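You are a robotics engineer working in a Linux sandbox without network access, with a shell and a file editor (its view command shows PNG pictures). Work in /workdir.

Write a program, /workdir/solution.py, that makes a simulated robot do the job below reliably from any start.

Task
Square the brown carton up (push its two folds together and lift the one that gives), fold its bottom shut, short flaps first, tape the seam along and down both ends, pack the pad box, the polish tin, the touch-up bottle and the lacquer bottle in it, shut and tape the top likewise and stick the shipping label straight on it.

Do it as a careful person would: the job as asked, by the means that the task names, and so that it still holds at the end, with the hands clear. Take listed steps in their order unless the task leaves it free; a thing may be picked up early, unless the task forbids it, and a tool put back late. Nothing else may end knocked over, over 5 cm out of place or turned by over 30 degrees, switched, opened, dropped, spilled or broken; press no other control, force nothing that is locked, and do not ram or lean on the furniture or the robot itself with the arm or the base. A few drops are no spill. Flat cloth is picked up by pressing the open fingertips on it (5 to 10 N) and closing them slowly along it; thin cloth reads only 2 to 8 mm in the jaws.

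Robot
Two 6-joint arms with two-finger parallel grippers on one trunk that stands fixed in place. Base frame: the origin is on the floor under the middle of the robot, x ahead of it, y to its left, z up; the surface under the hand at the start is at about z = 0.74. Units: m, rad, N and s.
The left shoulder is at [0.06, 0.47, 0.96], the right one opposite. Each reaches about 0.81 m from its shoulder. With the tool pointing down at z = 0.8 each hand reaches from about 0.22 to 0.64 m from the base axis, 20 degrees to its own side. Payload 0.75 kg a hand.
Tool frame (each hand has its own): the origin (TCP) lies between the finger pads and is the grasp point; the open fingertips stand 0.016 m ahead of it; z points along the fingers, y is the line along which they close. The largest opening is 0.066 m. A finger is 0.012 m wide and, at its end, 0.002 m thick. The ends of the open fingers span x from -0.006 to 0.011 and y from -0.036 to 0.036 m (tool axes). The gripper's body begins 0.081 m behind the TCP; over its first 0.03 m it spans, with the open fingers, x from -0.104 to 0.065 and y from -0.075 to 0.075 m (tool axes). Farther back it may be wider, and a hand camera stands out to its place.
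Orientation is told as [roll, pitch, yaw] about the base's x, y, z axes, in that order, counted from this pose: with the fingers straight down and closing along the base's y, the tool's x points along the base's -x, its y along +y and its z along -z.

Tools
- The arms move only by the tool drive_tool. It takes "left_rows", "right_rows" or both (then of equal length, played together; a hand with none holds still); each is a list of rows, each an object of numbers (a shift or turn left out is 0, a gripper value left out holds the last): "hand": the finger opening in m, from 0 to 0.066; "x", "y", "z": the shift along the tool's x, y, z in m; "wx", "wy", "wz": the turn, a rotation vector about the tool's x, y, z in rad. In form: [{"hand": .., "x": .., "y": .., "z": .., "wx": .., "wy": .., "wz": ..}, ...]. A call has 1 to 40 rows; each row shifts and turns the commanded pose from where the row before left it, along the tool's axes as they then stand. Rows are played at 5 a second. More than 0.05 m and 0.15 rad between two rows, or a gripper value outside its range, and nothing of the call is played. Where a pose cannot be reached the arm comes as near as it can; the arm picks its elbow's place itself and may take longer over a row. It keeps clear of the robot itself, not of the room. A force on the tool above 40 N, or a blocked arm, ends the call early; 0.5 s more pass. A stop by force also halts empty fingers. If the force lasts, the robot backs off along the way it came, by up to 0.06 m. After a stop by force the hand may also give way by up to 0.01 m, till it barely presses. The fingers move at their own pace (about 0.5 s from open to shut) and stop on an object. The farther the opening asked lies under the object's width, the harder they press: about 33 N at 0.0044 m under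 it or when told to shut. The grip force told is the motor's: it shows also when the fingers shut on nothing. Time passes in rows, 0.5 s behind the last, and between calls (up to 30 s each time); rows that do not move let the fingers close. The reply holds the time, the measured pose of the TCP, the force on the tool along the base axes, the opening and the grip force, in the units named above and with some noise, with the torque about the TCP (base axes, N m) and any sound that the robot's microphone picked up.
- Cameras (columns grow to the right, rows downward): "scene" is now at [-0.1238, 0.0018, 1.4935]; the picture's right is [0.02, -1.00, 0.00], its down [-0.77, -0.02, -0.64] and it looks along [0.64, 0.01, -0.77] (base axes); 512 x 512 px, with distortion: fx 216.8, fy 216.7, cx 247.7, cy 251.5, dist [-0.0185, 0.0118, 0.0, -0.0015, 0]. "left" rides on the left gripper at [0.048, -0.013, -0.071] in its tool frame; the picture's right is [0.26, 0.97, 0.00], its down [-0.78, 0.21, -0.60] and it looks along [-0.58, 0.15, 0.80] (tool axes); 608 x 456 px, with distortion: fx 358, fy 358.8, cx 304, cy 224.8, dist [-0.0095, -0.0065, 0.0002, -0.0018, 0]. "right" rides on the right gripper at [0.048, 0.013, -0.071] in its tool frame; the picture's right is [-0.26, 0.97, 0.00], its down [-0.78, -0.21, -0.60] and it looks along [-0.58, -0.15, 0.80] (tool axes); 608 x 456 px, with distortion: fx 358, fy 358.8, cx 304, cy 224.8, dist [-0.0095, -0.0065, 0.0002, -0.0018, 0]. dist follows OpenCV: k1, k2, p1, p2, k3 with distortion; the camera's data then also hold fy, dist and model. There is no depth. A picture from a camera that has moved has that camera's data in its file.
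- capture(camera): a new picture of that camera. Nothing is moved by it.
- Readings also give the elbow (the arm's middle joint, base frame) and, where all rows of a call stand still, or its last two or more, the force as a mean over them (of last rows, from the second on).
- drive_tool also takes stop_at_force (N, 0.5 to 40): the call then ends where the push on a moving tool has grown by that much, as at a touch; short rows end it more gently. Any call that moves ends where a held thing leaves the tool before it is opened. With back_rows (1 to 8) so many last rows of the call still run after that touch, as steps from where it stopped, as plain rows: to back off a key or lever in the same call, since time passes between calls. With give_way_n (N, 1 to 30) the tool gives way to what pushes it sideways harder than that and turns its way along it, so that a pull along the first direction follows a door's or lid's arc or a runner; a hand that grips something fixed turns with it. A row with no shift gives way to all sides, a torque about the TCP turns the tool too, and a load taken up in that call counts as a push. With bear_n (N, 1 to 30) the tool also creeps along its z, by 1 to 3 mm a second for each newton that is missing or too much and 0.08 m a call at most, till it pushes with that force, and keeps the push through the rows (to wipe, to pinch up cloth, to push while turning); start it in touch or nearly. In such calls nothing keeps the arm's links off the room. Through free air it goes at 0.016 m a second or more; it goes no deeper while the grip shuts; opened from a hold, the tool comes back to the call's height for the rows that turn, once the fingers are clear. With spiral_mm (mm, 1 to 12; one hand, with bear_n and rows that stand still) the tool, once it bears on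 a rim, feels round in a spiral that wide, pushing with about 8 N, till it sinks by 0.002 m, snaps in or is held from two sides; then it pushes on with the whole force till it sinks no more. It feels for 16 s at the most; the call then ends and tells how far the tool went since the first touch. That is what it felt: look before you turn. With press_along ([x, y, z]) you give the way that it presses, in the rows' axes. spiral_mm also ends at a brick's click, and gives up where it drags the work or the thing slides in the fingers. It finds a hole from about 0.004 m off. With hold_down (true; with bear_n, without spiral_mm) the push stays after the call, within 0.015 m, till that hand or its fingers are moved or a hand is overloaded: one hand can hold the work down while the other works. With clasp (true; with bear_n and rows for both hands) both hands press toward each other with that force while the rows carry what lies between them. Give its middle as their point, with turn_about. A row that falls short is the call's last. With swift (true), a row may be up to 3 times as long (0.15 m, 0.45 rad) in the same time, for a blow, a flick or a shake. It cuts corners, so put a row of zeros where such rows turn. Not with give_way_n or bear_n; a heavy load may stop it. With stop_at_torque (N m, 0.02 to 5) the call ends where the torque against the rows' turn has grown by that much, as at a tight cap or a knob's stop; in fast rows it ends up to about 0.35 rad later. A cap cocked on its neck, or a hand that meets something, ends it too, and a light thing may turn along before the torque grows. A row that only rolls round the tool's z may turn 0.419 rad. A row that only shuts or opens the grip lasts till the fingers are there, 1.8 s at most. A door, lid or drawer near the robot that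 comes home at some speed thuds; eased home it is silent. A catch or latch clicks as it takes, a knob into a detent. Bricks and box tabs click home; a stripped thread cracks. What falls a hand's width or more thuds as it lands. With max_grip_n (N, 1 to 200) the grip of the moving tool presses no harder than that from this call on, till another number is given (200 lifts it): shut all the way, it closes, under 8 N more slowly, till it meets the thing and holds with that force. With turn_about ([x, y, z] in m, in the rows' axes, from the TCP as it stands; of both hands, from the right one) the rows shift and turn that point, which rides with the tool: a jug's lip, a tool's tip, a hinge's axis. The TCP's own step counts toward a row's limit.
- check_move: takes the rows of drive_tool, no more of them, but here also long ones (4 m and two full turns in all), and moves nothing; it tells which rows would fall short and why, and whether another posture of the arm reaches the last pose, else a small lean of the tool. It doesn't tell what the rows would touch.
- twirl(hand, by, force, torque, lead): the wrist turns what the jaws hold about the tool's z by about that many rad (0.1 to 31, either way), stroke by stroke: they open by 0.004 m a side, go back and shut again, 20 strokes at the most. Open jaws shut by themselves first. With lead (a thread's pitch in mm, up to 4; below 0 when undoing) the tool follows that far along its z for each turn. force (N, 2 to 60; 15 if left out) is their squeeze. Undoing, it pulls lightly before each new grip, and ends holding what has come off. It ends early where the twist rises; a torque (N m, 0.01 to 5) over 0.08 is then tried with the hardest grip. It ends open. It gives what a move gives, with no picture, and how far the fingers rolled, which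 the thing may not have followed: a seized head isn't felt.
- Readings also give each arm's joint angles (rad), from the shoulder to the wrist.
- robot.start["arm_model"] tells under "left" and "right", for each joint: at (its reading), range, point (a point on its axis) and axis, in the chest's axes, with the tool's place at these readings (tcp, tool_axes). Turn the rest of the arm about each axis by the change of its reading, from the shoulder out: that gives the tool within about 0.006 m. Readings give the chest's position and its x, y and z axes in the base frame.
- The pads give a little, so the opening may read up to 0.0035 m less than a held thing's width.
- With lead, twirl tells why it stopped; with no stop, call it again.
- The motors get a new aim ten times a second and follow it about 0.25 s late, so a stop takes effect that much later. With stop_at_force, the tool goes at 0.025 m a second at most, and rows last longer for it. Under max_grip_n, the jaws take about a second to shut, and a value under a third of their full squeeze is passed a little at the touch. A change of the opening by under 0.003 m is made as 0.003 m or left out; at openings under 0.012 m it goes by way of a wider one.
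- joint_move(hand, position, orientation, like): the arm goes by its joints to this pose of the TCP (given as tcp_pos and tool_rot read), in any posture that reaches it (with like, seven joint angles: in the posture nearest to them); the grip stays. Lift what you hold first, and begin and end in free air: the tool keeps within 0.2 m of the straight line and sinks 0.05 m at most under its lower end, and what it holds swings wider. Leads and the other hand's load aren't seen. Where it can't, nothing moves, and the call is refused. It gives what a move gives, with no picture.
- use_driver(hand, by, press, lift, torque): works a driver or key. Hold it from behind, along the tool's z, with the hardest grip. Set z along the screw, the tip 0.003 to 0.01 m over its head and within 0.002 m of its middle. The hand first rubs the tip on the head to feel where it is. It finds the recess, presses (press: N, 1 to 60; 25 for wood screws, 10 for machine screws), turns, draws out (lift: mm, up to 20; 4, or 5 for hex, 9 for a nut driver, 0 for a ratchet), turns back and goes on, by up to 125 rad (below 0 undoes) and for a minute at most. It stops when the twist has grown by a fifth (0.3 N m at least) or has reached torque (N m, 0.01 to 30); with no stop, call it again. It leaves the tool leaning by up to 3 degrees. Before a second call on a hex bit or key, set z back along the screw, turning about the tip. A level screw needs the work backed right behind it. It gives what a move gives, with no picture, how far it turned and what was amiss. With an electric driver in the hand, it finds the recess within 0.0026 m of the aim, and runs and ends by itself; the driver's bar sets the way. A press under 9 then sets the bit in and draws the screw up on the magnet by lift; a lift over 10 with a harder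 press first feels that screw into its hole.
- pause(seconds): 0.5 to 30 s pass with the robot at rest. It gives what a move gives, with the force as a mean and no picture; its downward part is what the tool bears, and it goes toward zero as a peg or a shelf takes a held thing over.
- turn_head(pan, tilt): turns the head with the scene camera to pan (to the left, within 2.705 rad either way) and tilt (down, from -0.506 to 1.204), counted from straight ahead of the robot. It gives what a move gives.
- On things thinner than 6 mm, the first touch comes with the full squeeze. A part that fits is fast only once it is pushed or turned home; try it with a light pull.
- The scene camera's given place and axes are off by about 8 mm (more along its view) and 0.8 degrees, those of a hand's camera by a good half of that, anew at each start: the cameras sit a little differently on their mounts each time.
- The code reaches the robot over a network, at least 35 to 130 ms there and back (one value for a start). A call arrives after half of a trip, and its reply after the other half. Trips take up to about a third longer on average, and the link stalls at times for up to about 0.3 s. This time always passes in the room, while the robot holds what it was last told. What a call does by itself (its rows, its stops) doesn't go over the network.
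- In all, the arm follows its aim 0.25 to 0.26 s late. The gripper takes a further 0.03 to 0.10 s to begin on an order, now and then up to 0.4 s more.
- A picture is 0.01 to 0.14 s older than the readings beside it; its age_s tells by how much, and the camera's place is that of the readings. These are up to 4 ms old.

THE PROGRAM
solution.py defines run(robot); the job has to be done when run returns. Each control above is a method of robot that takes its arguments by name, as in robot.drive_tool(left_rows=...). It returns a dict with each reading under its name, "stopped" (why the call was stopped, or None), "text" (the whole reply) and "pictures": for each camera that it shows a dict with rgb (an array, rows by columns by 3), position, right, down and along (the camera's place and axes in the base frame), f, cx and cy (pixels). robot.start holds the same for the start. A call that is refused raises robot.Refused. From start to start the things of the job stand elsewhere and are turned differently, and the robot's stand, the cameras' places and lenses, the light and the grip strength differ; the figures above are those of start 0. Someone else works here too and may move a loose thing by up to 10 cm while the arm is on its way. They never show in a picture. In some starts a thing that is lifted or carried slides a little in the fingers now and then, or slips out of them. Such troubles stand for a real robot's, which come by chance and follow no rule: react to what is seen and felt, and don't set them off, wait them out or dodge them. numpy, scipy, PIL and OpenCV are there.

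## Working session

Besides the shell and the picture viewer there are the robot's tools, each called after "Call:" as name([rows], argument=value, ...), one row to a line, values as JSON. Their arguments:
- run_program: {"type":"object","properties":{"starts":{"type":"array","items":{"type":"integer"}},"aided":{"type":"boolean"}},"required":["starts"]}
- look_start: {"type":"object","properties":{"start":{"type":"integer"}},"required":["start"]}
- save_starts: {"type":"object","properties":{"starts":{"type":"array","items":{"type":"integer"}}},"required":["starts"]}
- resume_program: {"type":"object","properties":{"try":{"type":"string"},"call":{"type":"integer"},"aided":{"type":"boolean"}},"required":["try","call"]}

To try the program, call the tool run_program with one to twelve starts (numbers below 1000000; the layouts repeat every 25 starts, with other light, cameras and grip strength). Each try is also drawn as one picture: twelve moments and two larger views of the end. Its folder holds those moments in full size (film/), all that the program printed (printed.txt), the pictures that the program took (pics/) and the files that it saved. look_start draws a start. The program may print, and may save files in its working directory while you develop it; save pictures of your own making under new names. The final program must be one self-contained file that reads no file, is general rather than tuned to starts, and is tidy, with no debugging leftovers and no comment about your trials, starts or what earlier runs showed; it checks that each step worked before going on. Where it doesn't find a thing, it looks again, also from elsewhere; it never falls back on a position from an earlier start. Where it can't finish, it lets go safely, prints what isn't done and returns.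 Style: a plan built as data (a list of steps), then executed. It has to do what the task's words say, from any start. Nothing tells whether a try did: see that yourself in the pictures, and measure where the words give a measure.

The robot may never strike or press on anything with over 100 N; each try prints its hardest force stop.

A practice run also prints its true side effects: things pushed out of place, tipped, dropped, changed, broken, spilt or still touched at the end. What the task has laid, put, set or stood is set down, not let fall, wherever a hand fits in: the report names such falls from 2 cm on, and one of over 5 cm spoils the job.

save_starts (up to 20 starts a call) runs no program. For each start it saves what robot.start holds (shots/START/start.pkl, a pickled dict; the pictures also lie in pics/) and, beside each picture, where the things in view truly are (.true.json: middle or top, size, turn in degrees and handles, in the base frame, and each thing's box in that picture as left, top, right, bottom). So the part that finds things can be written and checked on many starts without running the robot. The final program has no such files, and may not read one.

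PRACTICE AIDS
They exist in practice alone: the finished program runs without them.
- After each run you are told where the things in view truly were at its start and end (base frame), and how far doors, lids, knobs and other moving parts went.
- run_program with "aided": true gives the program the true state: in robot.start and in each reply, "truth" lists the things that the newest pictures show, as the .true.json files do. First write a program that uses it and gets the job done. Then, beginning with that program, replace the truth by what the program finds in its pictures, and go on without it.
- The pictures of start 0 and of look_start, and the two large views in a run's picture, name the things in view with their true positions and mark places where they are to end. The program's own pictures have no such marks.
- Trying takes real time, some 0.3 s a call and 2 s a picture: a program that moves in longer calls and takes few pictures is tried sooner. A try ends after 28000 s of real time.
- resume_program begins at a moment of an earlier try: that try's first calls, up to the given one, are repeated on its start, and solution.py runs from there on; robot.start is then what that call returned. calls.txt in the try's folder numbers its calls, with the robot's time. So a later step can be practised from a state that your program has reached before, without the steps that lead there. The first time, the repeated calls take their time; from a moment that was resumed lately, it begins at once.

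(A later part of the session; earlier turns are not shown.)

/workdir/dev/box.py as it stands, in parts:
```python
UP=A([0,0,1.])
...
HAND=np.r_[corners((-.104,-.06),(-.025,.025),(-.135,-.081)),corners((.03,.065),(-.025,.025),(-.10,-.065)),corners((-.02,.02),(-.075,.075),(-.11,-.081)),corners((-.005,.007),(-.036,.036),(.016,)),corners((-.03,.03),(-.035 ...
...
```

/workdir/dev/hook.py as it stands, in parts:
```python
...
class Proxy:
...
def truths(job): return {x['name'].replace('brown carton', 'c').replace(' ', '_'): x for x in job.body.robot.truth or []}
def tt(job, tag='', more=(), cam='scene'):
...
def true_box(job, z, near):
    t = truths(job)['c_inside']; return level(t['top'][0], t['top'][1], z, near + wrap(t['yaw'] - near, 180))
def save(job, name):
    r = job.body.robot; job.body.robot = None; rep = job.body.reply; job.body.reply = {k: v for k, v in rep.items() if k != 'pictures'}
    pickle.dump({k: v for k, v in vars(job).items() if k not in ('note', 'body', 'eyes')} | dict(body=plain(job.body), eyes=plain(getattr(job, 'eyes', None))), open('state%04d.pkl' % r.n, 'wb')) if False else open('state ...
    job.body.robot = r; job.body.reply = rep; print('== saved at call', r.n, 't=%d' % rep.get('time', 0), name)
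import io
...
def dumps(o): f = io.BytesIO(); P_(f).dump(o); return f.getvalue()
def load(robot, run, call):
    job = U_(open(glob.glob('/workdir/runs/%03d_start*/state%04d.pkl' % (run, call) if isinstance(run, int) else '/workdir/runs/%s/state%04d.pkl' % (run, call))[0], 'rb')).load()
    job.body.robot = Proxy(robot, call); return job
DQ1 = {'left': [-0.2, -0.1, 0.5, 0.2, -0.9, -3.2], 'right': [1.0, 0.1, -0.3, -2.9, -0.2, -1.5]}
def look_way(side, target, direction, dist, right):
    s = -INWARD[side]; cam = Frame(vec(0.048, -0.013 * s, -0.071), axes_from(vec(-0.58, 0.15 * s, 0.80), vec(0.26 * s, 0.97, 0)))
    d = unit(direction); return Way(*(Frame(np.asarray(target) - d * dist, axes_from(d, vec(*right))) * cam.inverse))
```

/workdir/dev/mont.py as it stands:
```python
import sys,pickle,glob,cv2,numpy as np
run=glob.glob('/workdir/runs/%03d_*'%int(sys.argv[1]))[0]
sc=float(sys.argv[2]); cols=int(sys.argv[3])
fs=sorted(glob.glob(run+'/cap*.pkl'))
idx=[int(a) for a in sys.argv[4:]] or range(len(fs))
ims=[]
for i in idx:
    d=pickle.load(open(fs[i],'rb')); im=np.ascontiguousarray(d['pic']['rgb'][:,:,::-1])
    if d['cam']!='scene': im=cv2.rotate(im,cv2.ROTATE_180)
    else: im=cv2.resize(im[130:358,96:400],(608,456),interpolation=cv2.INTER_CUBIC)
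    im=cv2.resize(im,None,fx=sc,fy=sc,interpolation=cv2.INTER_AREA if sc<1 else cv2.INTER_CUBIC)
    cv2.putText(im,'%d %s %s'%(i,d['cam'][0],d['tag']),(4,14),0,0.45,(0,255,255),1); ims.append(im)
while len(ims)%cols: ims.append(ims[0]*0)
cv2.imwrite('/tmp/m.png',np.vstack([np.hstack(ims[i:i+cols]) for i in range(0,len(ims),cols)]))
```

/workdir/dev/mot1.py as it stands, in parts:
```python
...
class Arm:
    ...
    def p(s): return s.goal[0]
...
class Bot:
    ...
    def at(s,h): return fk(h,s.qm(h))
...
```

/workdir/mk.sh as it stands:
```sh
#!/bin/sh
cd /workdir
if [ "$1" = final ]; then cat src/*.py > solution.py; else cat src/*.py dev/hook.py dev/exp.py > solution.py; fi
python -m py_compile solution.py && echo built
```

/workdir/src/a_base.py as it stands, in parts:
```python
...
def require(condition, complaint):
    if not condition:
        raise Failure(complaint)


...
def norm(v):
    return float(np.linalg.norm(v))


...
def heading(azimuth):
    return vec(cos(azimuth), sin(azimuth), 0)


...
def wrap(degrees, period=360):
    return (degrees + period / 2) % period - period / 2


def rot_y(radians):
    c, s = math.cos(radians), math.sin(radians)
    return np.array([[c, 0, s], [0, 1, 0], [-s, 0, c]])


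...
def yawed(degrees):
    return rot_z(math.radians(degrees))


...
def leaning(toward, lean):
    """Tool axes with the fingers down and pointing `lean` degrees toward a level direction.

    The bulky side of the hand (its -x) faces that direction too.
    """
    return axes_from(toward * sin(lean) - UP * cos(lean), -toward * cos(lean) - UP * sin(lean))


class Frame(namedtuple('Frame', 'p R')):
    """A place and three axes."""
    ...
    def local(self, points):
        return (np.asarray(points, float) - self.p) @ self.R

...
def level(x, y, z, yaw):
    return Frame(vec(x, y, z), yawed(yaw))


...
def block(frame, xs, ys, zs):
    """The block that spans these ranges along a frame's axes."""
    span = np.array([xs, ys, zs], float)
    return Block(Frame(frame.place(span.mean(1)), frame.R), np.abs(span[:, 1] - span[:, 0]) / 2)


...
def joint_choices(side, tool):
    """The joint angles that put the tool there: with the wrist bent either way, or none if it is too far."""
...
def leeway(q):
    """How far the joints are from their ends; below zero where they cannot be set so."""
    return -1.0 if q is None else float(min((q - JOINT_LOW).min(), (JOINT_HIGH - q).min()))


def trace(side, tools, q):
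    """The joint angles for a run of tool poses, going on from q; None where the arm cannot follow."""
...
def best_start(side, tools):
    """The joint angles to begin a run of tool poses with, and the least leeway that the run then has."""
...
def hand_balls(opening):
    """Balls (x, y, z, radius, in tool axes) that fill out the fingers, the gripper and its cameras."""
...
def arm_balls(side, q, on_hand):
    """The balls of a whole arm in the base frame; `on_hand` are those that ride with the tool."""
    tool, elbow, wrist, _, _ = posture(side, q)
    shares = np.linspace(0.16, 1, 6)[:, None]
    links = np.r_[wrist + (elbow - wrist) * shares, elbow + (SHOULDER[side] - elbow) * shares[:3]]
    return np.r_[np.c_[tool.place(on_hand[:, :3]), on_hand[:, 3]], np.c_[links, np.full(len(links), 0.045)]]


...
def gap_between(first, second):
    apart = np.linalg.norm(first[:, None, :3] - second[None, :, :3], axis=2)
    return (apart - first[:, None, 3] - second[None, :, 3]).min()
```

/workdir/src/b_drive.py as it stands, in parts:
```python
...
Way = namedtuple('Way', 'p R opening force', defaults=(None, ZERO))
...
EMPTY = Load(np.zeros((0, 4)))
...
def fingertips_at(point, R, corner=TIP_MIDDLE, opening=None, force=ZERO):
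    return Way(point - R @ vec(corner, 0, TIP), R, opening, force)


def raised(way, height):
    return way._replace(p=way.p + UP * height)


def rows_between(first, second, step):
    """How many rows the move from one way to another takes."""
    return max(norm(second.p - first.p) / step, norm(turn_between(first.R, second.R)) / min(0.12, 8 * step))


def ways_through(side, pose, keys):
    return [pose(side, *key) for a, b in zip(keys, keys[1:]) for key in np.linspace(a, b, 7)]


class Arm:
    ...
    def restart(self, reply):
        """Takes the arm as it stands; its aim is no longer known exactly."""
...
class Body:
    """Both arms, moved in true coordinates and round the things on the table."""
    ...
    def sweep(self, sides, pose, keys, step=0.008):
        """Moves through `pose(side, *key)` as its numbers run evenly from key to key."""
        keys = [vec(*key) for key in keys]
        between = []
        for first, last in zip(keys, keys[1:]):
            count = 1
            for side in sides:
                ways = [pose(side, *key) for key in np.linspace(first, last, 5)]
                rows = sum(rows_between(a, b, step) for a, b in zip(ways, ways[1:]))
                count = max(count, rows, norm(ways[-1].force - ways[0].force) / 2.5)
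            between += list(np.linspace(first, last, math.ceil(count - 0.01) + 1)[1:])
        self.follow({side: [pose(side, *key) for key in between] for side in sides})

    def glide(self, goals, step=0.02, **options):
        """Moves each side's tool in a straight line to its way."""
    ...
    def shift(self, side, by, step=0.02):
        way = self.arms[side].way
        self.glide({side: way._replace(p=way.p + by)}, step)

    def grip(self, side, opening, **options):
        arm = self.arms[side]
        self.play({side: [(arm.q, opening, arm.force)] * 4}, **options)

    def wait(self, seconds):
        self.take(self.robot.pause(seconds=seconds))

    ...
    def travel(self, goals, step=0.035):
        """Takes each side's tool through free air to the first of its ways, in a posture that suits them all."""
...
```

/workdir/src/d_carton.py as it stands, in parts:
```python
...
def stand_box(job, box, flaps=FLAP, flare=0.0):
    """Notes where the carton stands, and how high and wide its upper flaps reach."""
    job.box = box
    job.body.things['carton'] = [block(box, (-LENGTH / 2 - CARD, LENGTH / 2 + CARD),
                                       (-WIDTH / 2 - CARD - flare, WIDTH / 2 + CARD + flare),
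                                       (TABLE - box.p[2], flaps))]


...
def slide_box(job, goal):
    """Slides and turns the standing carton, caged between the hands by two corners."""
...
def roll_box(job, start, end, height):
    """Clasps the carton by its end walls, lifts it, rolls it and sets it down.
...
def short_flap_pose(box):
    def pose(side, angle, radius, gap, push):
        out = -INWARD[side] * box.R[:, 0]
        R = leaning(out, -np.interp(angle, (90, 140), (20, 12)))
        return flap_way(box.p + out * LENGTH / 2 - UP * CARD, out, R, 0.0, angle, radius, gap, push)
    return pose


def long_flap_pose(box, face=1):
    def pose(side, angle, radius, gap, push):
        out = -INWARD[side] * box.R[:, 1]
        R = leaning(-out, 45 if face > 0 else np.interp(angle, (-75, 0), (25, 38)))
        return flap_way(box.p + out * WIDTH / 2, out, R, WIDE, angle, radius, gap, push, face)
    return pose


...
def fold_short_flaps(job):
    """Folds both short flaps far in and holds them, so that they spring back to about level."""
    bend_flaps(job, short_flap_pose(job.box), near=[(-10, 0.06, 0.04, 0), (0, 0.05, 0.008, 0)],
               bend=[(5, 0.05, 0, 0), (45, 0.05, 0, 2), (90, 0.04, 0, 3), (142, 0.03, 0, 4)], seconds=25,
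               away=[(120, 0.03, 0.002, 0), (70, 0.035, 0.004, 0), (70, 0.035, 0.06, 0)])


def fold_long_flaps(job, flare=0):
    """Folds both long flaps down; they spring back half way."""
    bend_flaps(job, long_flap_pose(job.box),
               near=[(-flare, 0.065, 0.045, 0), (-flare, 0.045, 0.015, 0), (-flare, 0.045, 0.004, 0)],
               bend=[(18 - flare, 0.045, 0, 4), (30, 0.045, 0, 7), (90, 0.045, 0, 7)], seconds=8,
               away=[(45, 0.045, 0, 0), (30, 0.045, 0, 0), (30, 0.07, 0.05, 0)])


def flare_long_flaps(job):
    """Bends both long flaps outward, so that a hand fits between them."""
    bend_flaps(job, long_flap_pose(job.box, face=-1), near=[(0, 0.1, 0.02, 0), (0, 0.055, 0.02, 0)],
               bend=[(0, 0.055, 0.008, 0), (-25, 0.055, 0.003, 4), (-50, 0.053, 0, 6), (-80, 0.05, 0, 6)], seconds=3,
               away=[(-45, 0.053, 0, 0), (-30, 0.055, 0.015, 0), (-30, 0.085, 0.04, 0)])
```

```bash
cd /workdir && cat > src/e_tape.py <<'E'
# ---------------------------------------------------------------- taping
# The gun's frame lies in its roller, with x away from the handle, y toward the roll and z up as it lies.

def gun_grasp(x, y, z, pitch):
    return Frame(vec(x, y, z), rot_y(-math.radians(pitch)) @ HAND_DOWN @ yawed(180))


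GUN_GRASP = gun_grasp(-0.187, 0.0316, -0.003, 10)       # the tool as it takes the lying gun
GUN_HANGING = gun_grasp(-0.193, 0.033, -0.007, 52)      # and once the gun has swung down to its stop
GUN_BALLS = np.array([(x, y, z, 0.018) for x, y in ((0, 0), (-0.012, 0.018), (-0.035, 0.03)) for z in (-0.014, 0.014)]
                     + [(-0.105 + 0.027 * cos(a), 0.06 + 0.027 * sin(a), 0, 0.034) for a in range(0, 360, 60)]
                     + [(x, 0.0316, 0, 0.02) for x in np.linspace(-0.17, -0.283, 5)])


def gun_load(grasp):
    balls = np.c_[grasp.local(GUN_BALLS[:, :3]), GUN_BALLS[:, 3]]
    return Load(balls, 0.35, grasp.local((-0.11, 0.04, 0)), grasp.local(ZERO))


def gun_pose(box, grasp):
    """The roller at `along` and `height` from the middle of the lid, the handle raised by `pitch`."""
    def pose(_, along, height, pitch, push_along, push_up):
        seam = box.R[:, 0]
        x, y = -seam * cos(pitch) - UP * sin(pitch), -seam * sin(pitch) + UP * cos(pitch)
        gun = Frame(box.at(along, 0, CARD + height), np.c_[x, y, np.cross(x, y)])
        return Way(*(gun * grasp), force=seam * push_along + UP * push_up)
    return pose


def hold_pose(box):
    """The right hand's open fingertips on the lid, one on each long flap."""
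    def pose(_, along, across, height, push):
        R = leaning(heading(box.yaw + 30), 30)
        return fingertips_at(box.at(along, across, CARD + height), R, TIP_FRONT, WIDE, -UP * push)
    return pose


TAIL = 0.055
GUN_NEAR = [(-0.15, 0.03, 100, 0, 0), (-0.135, -TAIL, 100, 0, 0)]
GUN_UP_WALL = [GUN_NEAR[-1], (-0.115, -TAIL, 100, 0, 0), (-0.115, -TAIL, 100, 5, 0), (-0.115, -0.012, 100, 5, 1),
               (-0.115, -0.004, 100, 0, 1), (-0.117, 0.017, 100, 0, 1), (-0.095, 0.017, 100, 1, 0),
               (-0.092, 0.012, 100, 0, -7), (-0.08, 0.012, 100, 1, -8)]
GUN_ALONG = [GUN_UP_WALL[-1], (0, 0.012, 65, 1, -8), (0.088, 0.012, 38, 1, -8)]
GUN_DOWN_WALL = [GUN_ALONG[-1], (0.1, 0.012, 35, 1, -6), (0.112, 0.01, 35, 2, 0), (0.123, 0.006, 35, 2, 0),
                 (0.123, -0.012, 35, 0, -1), (0.115, -0.012, 35, -5, -1), (0.115, -0.03, 35, -5, -2),
                 (0.115, -TAIL - 0.003, 35, -5, -2)]
GUN_CUT = [GUN_DOWN_WALL[-1], (0.115, -TAIL, 58, -5, 0)]
GUN_AWAY = [GUN_CUT[-1], (0.115, -TAIL, 58, 0, 0), (0.135, -0.05, 58, 0, 0), (0.135, 0.03, 58, 0, 0)]
HOLD_FAR = [(0.06, 0, 0.07, 0), (0.06, 0, 0.04, 0), (0.06, 0, 0, 20)]
HOLD_ASIDE = [HOLD_FAR[-1], (0.06, 0, 0, 0), (0.06, 0, 0.03, 0), (-0.03, -0.16, 0.05, 0)]
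HOLD_NEAR = [HOLD_ASIDE[-1], (-0.05, 0, 0.04, 0), (-0.05, 0, 0.005, 0), (-0.05, 0, 0, 0), (-0.05, 0, 0, 15)]
HOLD_AWAY = [HOLD_NEAR[-1], (-0.05, 0, 0, 0), (-0.05, 0, 0.03, 0), HOLD_ASIDE[-1]]
GUN_KEYS = GUN_NEAR + GUN_UP_WALL + GUN_ALONG + GUN_DOWN_WALL + GUN_CUT + GUN_AWAY
HOLD_KEYS = HOLD_FAR + HOLD_ASIDE + HOLD_NEAR + HOLD_AWAY


E
cat >> /tmp/reach.py <<'E'
print('-----')
def ev(s,pose,keys):
    w=ways_through(s,pose,keys); q,l=best_start(s,w)
    if q is None: return -1,0
    T=np.array(trace(s,w,q)); return l,abs(T[:,4]).min()
for az in (36,42,48,54):
  for y in (-.03,0,.03,.06):
    o='az%d y%5.2f '%(az,y)
    for x in (.32,.34,.36,.38):
      r={}
      for z in (.9115,.847):
        b=level(x,y,z,az)
        T={'gun':[('left',gun_pose(b,GUN_HANGING),GUN_KEYS)],'hold':[('right',hold_pose(b),HOLD_KEYS)],
         'sh':[(s,short_flap_pose(b),[(-10,.06,.04,0),(0,.05,0,0),(90,.04,0,0),(142,.03,0,0),(70,.035,.06,0)]) for s in SIDES],
         'lo':[(s,long_flap_pose(b),[(-35*(z<.9),.065,.045,0),(0,.045,0,0),(90,.045,0,0),(30,.07,.05,0)]) for s in SIDES],
         'cg':[(s,cage_way,[(x,y,z,az,.03,.05),(x,y,z,az,0,0),(.36,-.04,z,95,0,0),(.36,-.04,z,95,0.03,0.05)]) for s in SIDES]}
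        for n,v in T.items():
            for a in v: r[n+a[0][0]+'HL'[z<.9]]=ev(*a)
      k=min(r,key=lambda k:r[k][0]); k2=min(r,key=lambda k:r[k][1])
      o+='| x%.2f %5.2f %-6s s%.2f %-6s'%(x,r[k][0],k,r[k2][1],k2)
    print(o)
E
python /tmp/reach.py | sed -n '/-----/,$p'
```

```text
-----
az36 y-0.03 | x0.32 -1.00 gunlH  s0.00 gunlH | x0.34 -1.00 gunlH  s0.00 gunlH | x0.36 -1.00 gunlH  s0.00 gunlH | x0.38 -1.00 gunlH  s0.00 gunlH 
az36 y 0.00 | x0.32 -1.00 gunlH  s0.00 gunlH | x0.34 -1.00 gunlH  s0.00 gunlH | x0.36 -1.00 gunlH  s0.00 gunlH | x0.38 -1.00 gunlH  s0.00 gunlH 
az36 y 0.03 | x0.32 -1.00 cglL   s0.00 cglL  | x0.34 -1.00 cglL   s0.00 cglL  | x0.36 -1.00 shlH   s0.00 shlH  | x0.38 -1.00 gunlH  s0.00 gunlH 
az36 y 0.06 | x0.32 -1.00 cglL   s0.00 cglL  | x0.34 -1.00 lolL   s0.00 lolL  | x0.36 -1.00 lolL   s0.00 lolL  | x0.38 -1.00 holdrH s0.00 holdrH
az42 y-0.03 | x0.32 -1.00 gunlH  s0.00 gunlH | x0.34 -1.00 gunlH  s0.00 gunlH | x0.36 -1.00 gunlH  s0.00 gunlH | x0.38 -1.00 gunlH  s0.00 gunlH 
az42 y 0.00 | x0.32 -1.00 gunlH  s0.00 gunlH | x0.34 -1.00 gunlH  s0.00 gunlH | x0.36 -1.00 gunlH  s0.00 gunlH | x0.38 -1.00 gunlH  s0.00 gunlH 
az42 y 0.03 | x0.32 -1.00 gunlH  s0.00 gunlH | x0.34 -1.00 gunlH  s0.00 gunlH | x0.36 -1.00 gunlH  s0.00 gunlH | x0.38 -1.00 gunlH  s0.00 gunlH 
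az42 y 0.06 | x0.32  0.36 lorL   s0.09 cglL  | x0.34 -1.00 cglL   s0.00 cglL  | x0.36 -1.00 holdrH s0.00 holdrH| x0.38 -1.00 holdrH s0.00 holdrH
az48 y-0.03 | x0.32 -1.00 gunlH  s0.00 gunlH | x0.34 -1.00 gunlH  s0.00 gunlH | x0.36 -1.00 gunlH  s0.00 gunlH | x0.38 -1.00 gunlH  s0.00 gunlH 
az48 y 0.00 | x0.32 -1.00 gunlH  s0.00 gunlH | x0.34 -1.00 gunlH  s0.00 gunlH | x0.36 -1.00 gunlH  s0.00 gunlH | x0.38 -1.00 gunlH  s0.00 gunlH 
az48 y 0.03 | x0.32 -1.00 gunlH  s0.00 gunlH | x0.34 -1.00 gunlH  s0.00 gunlH | x0.36 -1.00 gunlH  s0.00 gunlH | x0.38 -1.00 gunlH  s0.00 gunlH 
az48 y 0.06 | x0.32 -1.00 gunlH  s0.00 gunlH | x0.34 -1.00 gunlH  s0.00 gunlH | x0.36 -1.00 gunlH  s0.00 gunlH | x0.38 -1.00 gunlH  s0.00 gunlH 
az54 y-0.03 | x0.32 -1.00 gunlH  s0.00 gunlH | x0.34 -1.00 gunlH  s0.00 gunlH | x0.36 -1.00 gunlH  s0.00 gunlH | x0.38 -1.00 gunlH  s0.00 gunlH 
az54 y 0.00 | x0.32 -1.00 gunlH  s0.00 gunlH | x0.34 -1.00 gunlH  s0.00 gunlH | x0.36 -1.00 gunlH  s0.00 gunlH | x0.38 -1.00 gunlH  s0.00 gunlH 
az54 y 0.03 | x0.32 -1.00 gunlH  s0.00 gunlH | x0.34 -1.00 gunlH  s0.00 gunlH | x0.36 -1.00 gunlH  s0.00 gunlH | x0.38 -1.00 gunlH  s0.00 gunlH 
az54 y 0.06 | x0.32 -1.00 gunlH  s0.00 gunlH | x0.34 -1.00 gunlH  s0.00 gunlH | x0.36 -1.00 gunlH  s0.00 gunlH | x0.38 -1.00 gunlH  s0.00 gunlH 
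```

```bash
cd /workdir && cat > /tmp/r2.py <<'E'
import glob
for f in sorted(glob.glob('/workdir/src/*.py')): exec(open(f).read())
np.set_printoptions(suppress=True, linewidth=200, precision=2)
for x,y,az in ((.342,.03,36),(.36,0,45)):
  for z in (.9115,.847):
    b=level(x,y,z,az); P=gun_pose(b,GUN_HANGING); print(x,y,az,z)
    for k in (GUN_NEAR[0],GUN_NEAR[1],GUN_UP_WALL[5],GUN_ALONG[1],GUN_ALONG[2],GUN_DOWN_WALL[3],GUN_DOWN_WALL[-1],GUN_CUT[1],GUN_AWAY[-1]):
        w=P('left',*k); c=joint_choices('left',w); print(k[:3],c[0] if c else None,'%.3f'%norm(w.p-w.R[:,2]*HAND-SHOULDER['left']))
E
python /tmp/r2.py
```

```text
0.342 0.03 36 0.9115
(-0.15, 0.03, 100) [ 1.54  0.54  0.7  -0.48  1.41  0.49] 0.587
(-0.135, -0.055, 100) [ 1.51  0.44  1.16 -0.53  1.09  0.65] 0.537
(-0.117, 0.017, 100) [ 1.48  0.43  0.94 -0.47  1.28  0.5 ] 0.565
(0, 0.012, 65) [ 0.73  0.19  1.33  0.55  1.05 -0.2 ] 0.511
(0.088, 0.012, 38) [ 0.28  0.57  1.04  1.06  1.44 -0.42] 0.553
(0.123, 0.006, 35) [ 0.22  0.72  0.84  1.1   1.54 -0.38] 0.575
(0.115, -0.058, 35) [ 0.23  0.72  1.05  1.12  1.44 -0.57] 0.552
(0.115, -0.055, 58) [ 0.4   0.41  1.28  0.82  1.17 -0.57] 0.519
(0.135, 0.03, 58) [ 0.37  0.47  0.91  0.77  1.42 -0.36] 0.568
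0.342 0.03 36 0.847
(-0.15, 0.03, 100) [ 1.54  0.47  1.03 -0.52  1.18  0.62] 0.554
(-0.135, -0.055, 100) [ 1.51  0.47  1.33 -0.6   0.92  0.77] 0.512
(-0.117, 0.017, 100) [ 1.48  0.4   1.19 -0.51  1.07  0.61] 0.532
(0, 0.012, 65) [ 0.73  0.2   1.53  0.63  0.88 -0.34] 0.476
(0.088, 0.012, 38) [ 0.28  0.61  1.19  1.09  1.35 -0.59] 0.532
(0.123, 0.006, 35) [ 0.22  0.75  1.01  1.11  1.46 -0.56] 0.557
(0.115, -0.058, 35) [ 0.23  0.8   1.13  1.14  1.37 -0.71] 0.541
(0.115, -0.055, 58) [ 0.4   0.46  1.42  0.9   1.04 -0.73] 0.496
(0.135, 0.03, 58) [ 0.37  0.45  1.16  0.81  1.25 -0.53] 0.537
0.36 0 45 0.9115
(-0.15, 0.03, 100) None 0.649
(-0.135, -0.055, 100) [ 1.47  0.85  0.43 -0.52  1.42  0.59] 0.602
(-0.117, 0.017, 100) None 0.624
(0, 0.012, 65) [0.79 0.24 1.26 0.41 0.97 0.04] 0.522
(0.088, 0.012, 38) [ 0.3   0.45  1.23  1.08  1.25 -0.41] 0.526
(0.123, 0.006, 35) [ 0.22  0.55  1.13  1.12  1.34 -0.42] 0.541
(0.115, -0.058, 35) [ 0.24  0.59  1.29  1.17  1.25 -0.6 ] 0.518
(0.115, -0.055, 58) [ 0.44  0.35  1.38  0.79  1.   -0.45] 0.503
(0.135, 0.03, 58) [ 0.4   0.37  1.06  0.71  1.25 -0.26] 0.550
0.36 0 45 0.847
(-0.15, 0.03, 100) None 0.619
(-0.135, -0.055, 100) [ 1.47  0.77  0.79 -0.57  1.17  0.74] 0.579
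(-0.117, 0.017, 100) [ 1.44  0.75  0.58 -0.52  1.35  0.59] 0.595
(0, 0.012, 65) [ 0.79  0.25  1.47  0.49  0.78 -0.08] 0.488
(0.088, 0.012, 38) [ 0.3   0.5   1.37  1.14  1.17 -0.59] 0.504
(0.123, 0.006, 35) [ 0.22  0.61  1.26  1.16  1.27 -0.59] 0.522
(0.115, -0.058, 35) [ 0.24  0.68  1.36  1.22  1.19 -0.76] 0.506
(0.115, -0.055, 58) [ 0.44  0.4   1.52  0.9   0.87 -0.63] 0.479
(0.135, 0.03, 58) [ 0.4   0.36  1.29  0.77  1.08 -0.42] 0.518
```

```bash
cd /workdir && cat > /tmp/r2.py <<'E'
import glob
for f in sorted(glob.glob('/workdir/src/*.py')): exec(open(f).read())
np.set_printoptions(suppress=True, linewidth=200, precision=2)
L=gun_load(GUN_HANGING)
for x,y,az in ((.342,.03,36),(.365,.02,40)):
 for z in (.9115,):
  b=level(x,y,z,az); P=gun_pose(b,GUN_HANGING)
  for a0 in (100,94,90,86):
    K=[(-.14,0,a0,0,0),(-.135,-.055,a0,0,0),(-.117,.017,a0,0,0),(-.08,.012,a0,0,0)]
    qs=[joint_choices('left',P('left',*k)) for k in K]
    o='%s a%d reach %s'%((x,y,az),a0,np.array([1000*norm(w.p-w.R[:,2]*HAND-SHOULDER['left']) for w in (P('left',*k) for k in K)]).astype(int))
    for s,psi,lean in ((.06,30,30),(.06,40,30),(.065,45,25),(.06,30,20),(.07,30,15)):
        R=leaning(heading(b.yaw+psi),lean); g=[];l=[]
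        for hh in (0,.04):
            w=fingertips_at(b.at(s,0,CARD+hh),R,TIP_FRONT); q=joint_choices('right',w)
            if not q: g.append(-1); l.append(-1); continue
            l.append(leeway(q[0])); g+=[gap_between(arm_balls('right',q[0],hand_balls(.066)),arm_balls('left',c[0],np.r_[hand_balls(.02),L.balls])) for c in qs if c]
        o+=' | g%.3f l%.2f'%(min(g),min(l))
    print(o)
E
python /tmp/r2.py
```

```text
(0.342, 0.03, 36) a100 reach [566 537 565 547] | g0.024 l0.55 | g0.037 l0.53 | g0.040 l0.36 | g0.021 l0.22 | g-1.000 l-1.00
(0.342, 0.03, 36) a94 reach [554 524 555 539] | g0.017 l0.55 | g0.033 l0.53 | g0.031 l0.36 | g0.011 l0.22 | g-1.000 l-1.00
(0.342, 0.03, 36) a90 reach [546 516 548 534] | g0.010 l0.55 | g0.026 l0.53 | g0.028 l0.36 | g0.006 l0.22 | g-1.000 l-1.00
(0.342, 0.03, 36) a86 reach [538 508 541 529] | g0.005 l0.55 | g0.021 l0.53 | g0.027 l0.36 | g0.005 l0.22 | g-1.000 l-1.00
(0.365, 0.02, 40) a100 reach [591 564 589 571] | g0.012 l0.52 | g0.025 l0.49 | g0.026 l0.20 | g0.006 l0.04 | g-1.000 l-1.00
(0.365, 0.02, 40) a94 reach [579 550 578 562] | g0.009 l0.52 | g0.021 l0.49 | g0.020 l0.20 | g-0.001 l0.04 | g-1.000 l-1.00
(0.365, 0.02, 40) a90 reach [570 541 571 556] | g0.005 l0.52 | g0.021 l0.49 | g0.017 l0.20 | g-0.005 l0.04 | g-1.000 l-1.00
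(0.365, 0.02, 40) a86 reach [562 532 563 550] | g-0.000 l0.52 | g0.015 l0.49 | g0.016 l0.20 | g-0.006 l0.04 | g-1.000 l-1.00
```

```bash
cd /workdir && python - <<'E'
s=open('src/e_tape.py').read()
i=s.index('GUN_NEAR = ');j=s.index('GUN_DOWN_WALL = ')
s=s[:i]+'''GUN_NEAR = [(-0.142, -0.01, 92, 0, 0), (-0.13, -TAIL, 92, 0, 0)]
GUN_UP_WALL = [GUN_NEAR[-1], (-0.115, -TAIL, 92, 0, 0), (-0.115, -TAIL, 92, 5, 0), (-0.115, -0.012, 92, 5, 1),
               (-0.115, -0.004, 92, 0, 1), (-0.117, 0.017, 92, 0, 1), (-0.095, 0.017, 92, 1, 0),
               (-0.092, 0.012, 92, 0, -7), (-0.08, 0.012, 92, 1, -8)]
GUN_ALONG = [GUN_UP_WALL[-1], (0, 0.012, 62, 1, -8), (0.088, 0.012, 38, 1, -8)]
'''+s[j:]
s=s.replace("heading(box.yaw + 30), 30","heading(box.yaw + 40), 30")
open('src/e_tape.py','w').write(s)
E
cat > /tmp/r3.py <<'E'
import glob
for f in sorted(glob.glob('/workdir/src/*.py')): exec(open(f).read())
def ev(s,pose,keys):
    w=ways_through(s,pose,keys); c=[joint_choices(s,x) for x in w]
    if not all(c): return -1,1
    return min(max(map(leeway,x)) for x in c),min(abs(x[0][4]) for x in c)
for az in (34,40,46):
  for y in (-.02,0,.02,.04):
    o='az%d y%5.2f '%(az,y)
    for x in (.32,.34,.36,.38):
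      r={}
      for z in (.9115,.847):
        b=level(x,y,z,az)
        T={'gun':[('left',gun_pose(b,GUN_HANGING),GUN_KEYS)],'hd':[('right',hold_pose(b),HOLD_KEYS)],
         'sh':[(s,short_flap_pose(b),[(0,.06,.025,0),(0,.05,0,0),(90,.04,0,0),(142,.03,0,0),(70,.035,.04,0)]) for s in SIDES],
         'lo':[(s,long_flap_pose(b),[(-35*(z<.9),.055,.025,0),(0,.045,0,0),(90,.045,0,0),(30,.06,.03,0)]) for s in SIDES],
         'cg':[(s,cage_way,[(x,y,z,az,.03,.05),(x,y,z,az,0,0),(.36,-.04,z,95,0,0),(.36,-.04,z,95,0.03,0.05)]) for s in SIDES]}
        for n,v in T.items():
            for a in v: r[n+a[0][0]+'HL'[z<.9]]=ev(*a)
      k=min(r,key=lambda k:r[k][0])
      o+='| x%.2f %5.2f %-5s lo%.2f cg%.2f '%(x,r[k][0],k,r['lolL'][1],r['cglL'][1])
    print(o)
E
python /tmp/r3.py
```

```text
az34 y-0.02 | x0.32 -1.00 shlH  lo0.11 cg0.14 | x0.34 -1.00 shlH  lo0.08 cg0.15 | x0.36 -1.00 gunlH lo0.06 cg0.16 | x0.38 -1.00 gunlH lo0.02 cg0.17 
az34 y 0.00 | x0.32  0.24 shlH  lo0.09 cg0.13 | x0.34 -1.00 shlH  lo0.06 cg0.14 | x0.36 -1.00 gunlH lo0.03 cg0.15 | x0.38 -1.00 gunlH lo0.01 cg0.16 
az34 y 0.02 | x0.32  0.39 cgrL  lo0.08 cg0.12 | x0.34  0.16 shlH  lo0.04 cg0.13 | x0.36 -1.00 shlH  lo0.01 cg0.14 | x0.38 -1.00 gunlH lo0.03 cg0.15 
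az34 y 0.04 | x0.32  0.39 cgrL  lo0.05 cg0.12 | x0.34  0.36 shlH  lo0.02 cg0.13 | x0.36 -0.00 shlH  lo0.02 cg0.14 | x0.38 -1.00 gunlH lo0.05 cg0.15 
az40 y-0.02 | x0.32  0.14 gunlH lo0.22 cg0.13 | x0.34  0.06 gunlH lo0.19 cg0.14 | x0.36 -1.00 gunlH lo0.16 cg0.14 | x0.38 -1.00 gunlH lo0.14 cg0.15 
az40 y 0.00 | x0.32  0.39 cgrL  lo0.20 cg0.12 | x0.34  0.32 shlH  lo0.17 cg0.13 | x0.36 -1.00 shlH  lo0.14 cg0.14 | x0.38 -1.00 shlH  lo0.11 cg0.14 
az40 y 0.02 | x0.32  0.39 cgrL  lo0.18 cg0.11 | x0.34  0.39 cgrL  lo0.15 cg0.12 | x0.36  0.25 shlH  lo0.12 cg0.13 | x0.38 -1.00 shlH  lo0.08 cg0.14 
az40 y 0.04 | x0.32  0.39 cgrL  lo0.17 cg0.10 | x0.34  0.38 lorL  lo0.13 cg0.11 | x0.36  0.25 hdrH  lo0.09 cg0.12 | x0.38 -1.00 hdrH  lo0.06 cg0.13 
az46 y-0.02 | x0.32 -1.00 gunlH lo0.33 cg0.13 | x0.34 -1.00 gunlH lo0.30 cg0.14 | x0.36 -1.00 gunlH lo0.27 cg0.14 | x0.38 -1.00 gunlH lo0.25 cg0.15 
az46 y 0.00 | x0.32  0.11 gunlH lo0.31 cg0.12 | x0.34  0.01 gunlH lo0.28 cg0.13 | x0.36 -1.00 gunlH lo0.24 cg0.13 | x0.38 -1.00 gunlH lo0.22 cg0.14 
az46 y 0.02 | x0.32  0.31 shrH  lo0.29 cg0.11 | x0.34  0.26 shrH  lo0.26 cg0.12 | x0.36  0.22 lorL  lo0.22 cg0.12 | x0.38 -1.00 lorH  lo0.19 cg0.13 
az46 y 0.04 | x0.32  0.33 shrH  lo0.28 cg0.10 | x0.34  0.26 lorL  lo0.24 cg0.11 | x0.36 -1.00 lorH  lo0.20 cg0.11 | x0.38 -1.00 hdrH  lo0.17 cg0.12 
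```

```bash
cd /workdir && python - <<'E'
def sub(f,a,b):
    s=open(f).read(); assert s.count(a)==1,(f,a,s.count(a)); open(f,'w').write(s.replace(a,b))
B='src/b_drive.py'; Dd='src/d_carton.py'
sub(B,'''        between = []
        for first, last in zip(keys, keys[1:]):
            count = 1
            for side in sides:
                ways = [pose(side, *key) for key in np.linspace(first, last, 5)]
                rows = sum(rows_between(a, b, step) for a, b in zip(ways, ways[1:]))
                count = max(count, rows, norm(ways[-1].force - ways[0].force) / 2.5)
''','''        between, joints = [], {side: [self.arms[side].q] for side in sides}
        for first, last in zip(keys, keys[1:]):
            count = 1
            for side in sides:
                ways = [pose(side, *key) for key in np.linspace(first, last, 13)]
                joints[side] = trace(side, ways, joints[side][-1])
                require(joints[side], f'the {side} hand cannot reach')
                count = max(count, sum(rows_between(a, b, step) for a, b in zip(ways, ways[1:])),
                            norm(ways[-1].force - ways[0].force) / 2.5,
                            12 * np.abs(np.diff(joints[side], axis=0)).max() / 0.2)
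''')
sub(B,"for key in np.linspace(a, b, 7)]","for key in np.linspace(a, b, 13)]")
sub(Dd,"near=[(-10, 0.06, 0.04, 0), (0, 0.05, 0.008, 0)]","near=[(0, 0.06, 0.025, 0), (0, 0.05, 0.008, 0)]")
sub(Dd,"(70, 0.035, 0.06, 0)","(70, 0.035, 0.04, 0)")
sub(Dd,"(-flare, 0.065, 0.045, 0), (-flare, 0.045, 0.015, 0)","(-flare, 0.055, 0.03, 0), (-flare, 0.045, 0.015, 0)")
sub(Dd,"(30, 0.07, 0.05, 0)","(30, 0.06, 0.03, 0)")
E
cat > dev/exp.py <<'E'
class J:
    def note(s, tag): tt(s, tag)
def run(robot):
    job = J(); b = job.body = Body(Proxy(robot, 161))
    for s in SIDES: b.arms[s].offset = np.radians(DQ1[s]); b.arms[s].restart(b.reply)
    b.arms['left'].load = gun_load(GUN_HANGING); b.arms['left'].opening = 0.02
    stand_box(job, level(.339, .031, .9115, 36), flaps=0.003)
    G = level(0.406, 0.384, 0.769, 2); G = Frame(G.at(.1415, -.0505, 0), G.R); g = Way(*(G * GUN_GRASP))
    b.things['feeder'] = [block(level(.576, .24, .74, 0), (-.045, .1), (-.06, .06), (0, .078))]
    b.travel({'left': [raised(g, 0.2), g]}); b.glide({'left': raised(g, 0.145)}); b.arms['left'].load = EMPTY
    b.grip('left', 0.0, max_grip_n=12); b.glide({'left': raised(g, 0.002)}, step=0.008); b.grip('left', 0.05, max_grip_n=200); b.shift('left', UP * 0.1)
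    b.things['gun'] = [block(G, (-.3, .015), (-.015, .115), (-.03, .03))]
    b.travel({'left': [look_way('left', job.box.at(0.1, 0, -0.04), (-.45, -1, -0.9), 0.22, (-1, 0.3, 0))]}); tt(job, 'far', cam='left')
    save(job, 'gun back')
    slide_box(job, level(.36, -.04, .9115, 90)); tt(job, 'slid')
    box = true_box(job, .9115, 90); stand_box(job, box, flaps=0.003); save(job, 'slid')
    z0 = .843
    roll_box(job, (*box.p[:2], z0, box.yaw, 180), (.36, -.04, .74 + .9145 - z0, 90, 0), 0.882); tt(job, 'flipped')
    print({n: x.get('centre') for n, x in truths(job).items() if n[0] == 'c'})
    box = true_box(job, .847, 90); stand_box(job, box); save(job, 'flipped')
    slide_box(job, level(.35, .025, .847, 41)); tt(job, 'slid')
    box = true_box(job, .847, 41); stand_box(job, box); save(job, 'slid')
    flare_long_flaps(job); tt(job, 'rest'); save(job, 'flared')
E
./mk.sh
```

```text
built
```

Call:
resume_program(try="055_start1", call=161, aided=true)

```text
start 1: the program crashed; ended at 554 s after 21 calls; force stops 0; side effects: none; picture: runs/056_start1/film.png
truly, at the start (base frame, m): brown carton middle [0.363, 0.145, 0.742], turned -90.0 degrees; pad box middle [0.604, 0.056, 0.754], turned 46.0 degrees; brown carton inside top [0.318, 0.145, 0.813], turned -90.0 degrees; polish tin middle [0.437, -0.235, 0.753], turned 12.0 degrees; touch-up bottle middle [0.598, -0.302, 0.777], turned -30.0 degrees; lacquer bottle middle [0.612, -0.198, 0.777], turned -174.0 degrees; shipping label middle [0.576, 0.24, 0.815], turned -90.0 degrees; brown carton back wall middle [0.363, 0.005, 0.751], turned to 178.0 degrees (shut 90.0, open 0.0); brown carton back bottom flap middle [0.277, 0.005, 0.751], turned to 0.0 degrees (shut 90.0,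 open 0.0); brown carton left bottom flap middle [0.28, 0.175, 0.748], turned to 0.0 degrees (shut 90.0, open 0.0); brown carton back top flap middle [0.449, 0.005, 0.751], turned to 0.0 degrees (shut 90.0, open 0.0); brown carton left wall middle [0.363, 0.175, 0.748], turned to 2.0 degrees (shut 90.0, open 0.0); brown carton front bottom flap middle [0.277, 0.145, 0.742], turned to 0.0 degrees (shut 90.0, open 0.0); brown carton left top flap middle [0.445, 0.175, 0.748], turned to 0.0 degrees (shut 90.0, open 0.0); brown carton front top flap middle [0.449, 0.145, 0.742], turned to 0.0 degrees (shut 90.0, open 0.0); red tape gun middle [0.406, 0.384, 0.769], turned 2.0 degrees
truly, at the end (base frame, m): brown carton middle [0.431, -0.039, 0.792], turned -91.0 degrees; pad box middle [0.604, 0.056, 0.754], turned 46.0 degrees; polish tin middle [0.437, -0.235, 0.753], turned 12.0 degrees; touch-up bottle middle [0.598, -0.302, 0.777], turned -30.0 degrees; lacquer bottle middle [0.612, -0.198, 0.777], turned -174.0 degrees; shipping label middle [0.576, 0.24, 0.815], turned -90.0 degrees; brown carton left top flap middle [0.361, 0.063, 0.875], turned to 0.0 degrees (shut 90.0, open 0.0); brown carton right top flap middle [0.356, -0.141, 0.875], turned to -0.0 degrees (shut 90.0, open 0.0); brown carton right wall middle [0.356, -0.141, 0.792], turned to 88.5 degrees (shut 90.0, open 0.0); brown carton left wall middle [0.361, 0.063, 0.792], turned to 88.5 degrees (shut 90.0, open 0.0); brown carton right bottom flap middle [0.356, -0.105, 0.746], turned to 90.0 degrees (shut 90.0, open 0.0); brown carton left bottom flap middle [0.361, 0.027, 0.746], turned to 90.0 degrees (shut 90.0, open 0.0); brown carton front top flap middle [0.43, -0.039, 0.879], turned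 to 0.9 degrees (shut 90.0, open 0.0); brown carton back top flap middle [0.287, -0.039, 0.879], turned to 0.4 degrees (shut 90.0, open 0.0); brown carton back wall middle [0.287, -0.039, 0.792], turned to 91.5 degrees (shut 90.0, open 0.0); brown carton front bottom flap middle [0.395, -0.038, 0.742], turned to 90.3 degrees (shut 90.0, open 0.0)
truly, parts that move: brown carton back wall turns from 90 (shut) to 0 (open) degrees: 178 at the start, 91.5 to 178 on the way, 91.5 at the end; brown carton back bottom flap turns from 90 (shut) to 0 (open) degrees: 0 at the start, 0 to 90.3 on the way, 90.3 at the end; brown carton left bottom flap turns from 90 (shut) to 0 (open) degrees: 0 at the start, 0 to 90 on the way, 90 at the end; brown carton back top flap turns from 90 (shut) to 0 (open) degrees: 0 at the start, 0 to 0.4 on the way, 0.4 at the end; brown carton left wall turns from 90 (shut) to 0 (open) degrees: 2 at the start, 2 to 88.5 on the way, 88.5 at the end; brown carton front bottom flap turns from 90 (shut) to 0 (open) degrees: 0 at the start, 0 to 90.3 on the way, 90.3 at the end; brown carton left top flap turns from 90 (shut) to 0 (open) degrees: 0 at the start, 0 to 0 on the way, 0 at the end; brown carton front top flap turns from 90 (shut) to 0 (open) degrees: 0 at the start, 0 to 2 on the way, 0.9 at the end
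  T#171 far fb=90 ft=1 kb=90 lb=90 lw=88 rb=90 rw=88 in [0.339, 0.031, 0.906] y-144 c [0.297, 0.089, 0.861] y-144 t90 | miss [1 0 2] [0 0 6]
== saved at call 171 t=512 gun back
  T#175 slid fb=90 kb=90 lb=90 lw=88 rb=90 rw=88 in [0.349, -0.038, 0.906] y-91 c [0.278, -0.036, 0.861] y-91 t90 | miss [1 0 1] [1 0 1]
== saved at call 175 t=528 slid
  T#178 lifted fb=90 kb=90 lb=90 lw=88 rb=90 rw=88 in [0.35, -0.036, 0.945] y-90 c [0.279, -0.036, 0.9] y-90 t90 | miss [ 1  2 -1] [ 3 -2 -1]
  T#180 rolled fb=90 kb=90 lb=90 lw=88 rb=90 rw=88 c [0.431, -0.039, 0.862] y-91 t89 | miss [2 1 0] [ 1 -2  0]
  T#182 flipped fb=90 lb=90 lw=88 rb=90 rw=88 c [0.431, -0.039, 0.792] y-91 t90 | miss [ 1 -1  1] [-1  0 -1]
{'c': [0.431, -0.039, 0.792], 'c_left_top_flap': [0.361, 0.063, 0.875], 'c_right_top_flap': [0.356, -0.141, 0.875], 'c_right_wall': [0.356, -0.141, 0.792], 'c_left_wall': [0.361, 0.063, 0.792], 'c_right_bottom_flap': [0.356, -0.105, 0.746], 'c_left_bottom_flap': [0.361, 0.027, 0.746], 'c_front_top_flap': [0.43, -0.039, 0.879], 'c_back_top_flap': [0.287, -0.039, 0.879], 'c_back_wall': [0.287, -0.039, 0.792], 'c_front_bottom_flap': [0.395, -0.038, 0.742]}
Traceback (most recent call last):
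  File "solution.py", line 816, in run
    box = true_box(job, .847, 90); stand_box(job, box); save(job, 'flipped')
  File "solution.py", line 778, in true_box
    t = truths(job)['c_inside']; return level(t['top'][0], t['top'][1], z, near + wrap(t['yaw'] - near, 180))
        ~~~~~~~~~~~^^^^^^^^^^^^
KeyError: 'c_inside'
```

```bash
cd /workdir
python - <<'E'
s=open('dev/hook.py').read()
i=s.index("    t = truths(job)['c_inside']"); j=s.index('def save')
s=s[:i]+'''    t = truths(job); c = t['c']; yaw = near + wrap(c['yaw'] - near, 180); n = heading(yaw + 90)
    k = next(x for m, x in t.items() if m.startswith('c_') and 'centre' in x and 'front' not in m)
    p = vec(*c['centre']) + n * 0.0715 * np.sign((vec(*k['centre']) - c['centre']) @ n)
    if 'c_left_wall' in t and 'c_right_wall' in t: p = (vec(*t['c_left_wall']['centre']) + t['c_right_wall']['centre']) / 2
    return level(p[0], p[1], z, yaw)
'''+s[j:]
i=s.index("    pickle.dump({k: v for k, v in vars(job)"); j=s.index("    job.body.robot = r; job.body.reply = rep")
s=s[:i]+"    open('state%04d.pkl' % r.n, 'wb').write(dumps(job))\n"+s[j:]
open('dev/hook.py','w').write(s)
E
cat > dev/exp.py <<'E'
class J:
    def note(s, tag): tt(s, tag)
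def run(robot):
    job = load(robot, 56, 175); b = job.body; b.robot.n = 182; b.reply = robot.start if 'left_tcp_pos' in robot.start else robot.pause(seconds=0.5)
    if 'left_tcp_pos' not in robot.start: b.robot.n += 1
    for s in SIDES: b.arms[s].restart(b.reply)
    Z = .8425
    stand_box(job, level(.3585, -.039, Z, 89))
    slide_box(job, level(.35, .025, Z, 41)); tt(job, 'slid')
    box = true_box(job, Z, 41); stand_box(job, box); print(box.p, box.yaw); save(job, 'slid')
    flare_long_flaps(job); tt(job, 'rest'); save(job, 'flared'); b.wait(20); tt(job, 'later')
E
./mk.sh; python dev/mont.py 56 0.8 2 0 4
```

```text
built
```

Call:
resume_program(try="056_start1", call=182, aided=true)

```text
start 1: the program ran to its end; ended at 619 s after 17 calls; force stops 0; side effects: none; picture: runs/057_start1/film.png
truly, at the start (base frame, m): brown carton middle [0.363, 0.145, 0.742], turned -90.0 degrees; pad box middle [0.604, 0.056, 0.754], turned 46.0 degrees; brown carton inside top [0.318, 0.145, 0.813], turned -90.0 degrees; polish tin middle [0.437, -0.235, 0.753], turned 12.0 degrees; touch-up bottle middle [0.598, -0.302, 0.777], turned -30.0 degrees; lacquer bottle middle [0.612, -0.198, 0.777], turned -174.0 degrees; shipping label middle [0.576, 0.24, 0.815], turned -90.0 degrees; brown carton back wall middle [0.363, 0.005, 0.751], turned to 178.0 degrees (shut 90.0, open 0.0); brown carton back bottom flap middle [0.277, 0.005, 0.751], turned to 0.0 degrees (shut 90.0, open 0.0); brown carton left bottom flap middle [0.28, 0.175, 0.748], turned to 0.0 degrees (shut 90.0, open 0.0); brown carton back top flap middle [0.449, 0.005, 0.751], turned to 0.0 degrees (shut 90.0, open 0.0); brown carton left wall middle [0.363, 0.175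, 0.748], turned to 2.0 degrees (shut 90.0, open 0.0); brown carton front bottom flap middle [0.277, 0.145, 0.742], turned to 0.0 degrees (shut 90.0, open 0.0); brown carton left top flap middle [0.445, 0.175, 0.748], turned to 0.0 degrees (shut 90.0, open 0.0); brown carton front top flap middle [0.449, 0.145, 0.742], turned to 0.0 degrees (shut 90.0, open 0.0); red tape gun middle [0.406, 0.384, 0.769], turned 2.0 degrees
truly, at the end (base frame, m): brown carton middle [0.395, -0.027, 0.792], turned -135.0 degrees; pad box middle [0.604, 0.056, 0.754], turned 46.0 degrees; brown carton inside top [0.344, 0.024, 0.748], turned -135.0 degrees; polish tin middle [0.437, -0.235, 0.753], turned 12.0 degrees; touch-up bottle middle [0.598, -0.302, 0.777], turned -30.0 degrees; lacquer bottle middle [0.612, -0.198, 0.777], turned -174.0 degrees; shipping label middle [0.576, 0.24, 0.815], turned -90.0 degrees; brown carton back top flap middle [0.272, 0.091, 0.867], turned to -47.7 degrees (shut 90.0, open 0.0); brown carton front top flap middle [0.415, -0.046, 0.866], turned to -50.4 degrees (shut 90.0, open 0.0); brown carton right top flap middle [0.271, -0.05, 0.875], turned to -0.0 degrees (shut 90.0, open 0.0); brown carton left top flap middle [0.415, 0.095, 0.875], turned to 0.0 degrees (shut 90.0, open 0.0); brown carton back wall middle [0.291, 0.072, 0.792], turned to 91.5 degrees (shut 90.0, open 0.0); brown carton right wall middle [0.271, -0.05, 0.792], turned to 88.5 degrees (shut 90.0, open 0.0); brown carton left wall middle [0.415, 0.095, 0.792], turned to 88.5 degrees (shut 90.0, open 0.0); brown carton back bottom flap middle [0.316, 0.047, 0.742], turned to 90.2 degrees (shut 90.0, open 0.0); brown carton front bottom flap middle [0.37, -0.002, 0.742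], turned to 90.2 degrees (shut 90.0, open 0.0)
truly, parts that move: brown carton back wall turns from 90 (shut) to 0 (open) degrees: 178 at the start, 91.5 to 178 on the way, 91.5 at the end; brown carton back bottom flap turns from 90 (shut) to 0 (open) degrees: 0 at the start, 0 to 90.3 on the way, 90.2 at the end; brown carton left bottom flap turns from 90 (shut) to 0 (open) degrees: 0 at the start, 0 to 90 on the way, 89.9 at the end; brown carton back top flap turns from 90 (shut) to 0 (open) degrees: 0 at the start, -85.6 to 0.4 on the way, -47.7 at the end; brown carton left wall turns from 90 (shut) to 0 (open) degrees: 2 at the start, 2 to 88.5 on the way, 88.5 at the end; brown carton front bottom flap turns from 90 (shut) to 0 (open) degrees: 0 at the start, 0 to 90.3 on the way, 90.2 at the end; brown carton left top flap turns from 90 (shut) to 0 (open) degrees: 0 at the start, 0 to 0 on the way, 0 at the end; brown carton front top flap turns from 90 (shut) to 0 (open) degrees: 0 at the start, -90 to 1.6 on the way, -50.4 at the end
  T#188 slid fb=90 kb=90 lb=89 lw=88 rb=89 rw=88 c [0.397, -0.03, 0.792] y-135 t90 | miss [ 1 -1 -1] [-1  0  1]
[0.345  0.02   0.8425] 45.0
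== saved at call 188 t=575 slid
  T#194 bent fb=90 ft=-89 kb=90 kt=-85 lw=88 rw=88 in [0.345, 0.023, 0.748] y-135 c [0.396, -0.027, 0.792] y-135 t90 | miss [-4  3 -2] [ 7 -9 -3]
  T#197 rest fb=90 ft=-50 kb=90 kt=-47 lw=88 rw=88 in [0.344, 0.024, 0.748] y-135 c [0.395, -0.027, 0.792] y-135 t90 | miss [-4  1 -2] [ 4 -5 -1]
== saved at call 197 t=598 flared
  T#199 later fb=90 ft=-50 kb=90 kt=-47 lw=88 rw=88 in [0.344, 0.024, 0.748] y-135 c [0.395, -0.027, 0.792] y-135 t90 | miss [-2  0  3] [ 4 -3  7]
```

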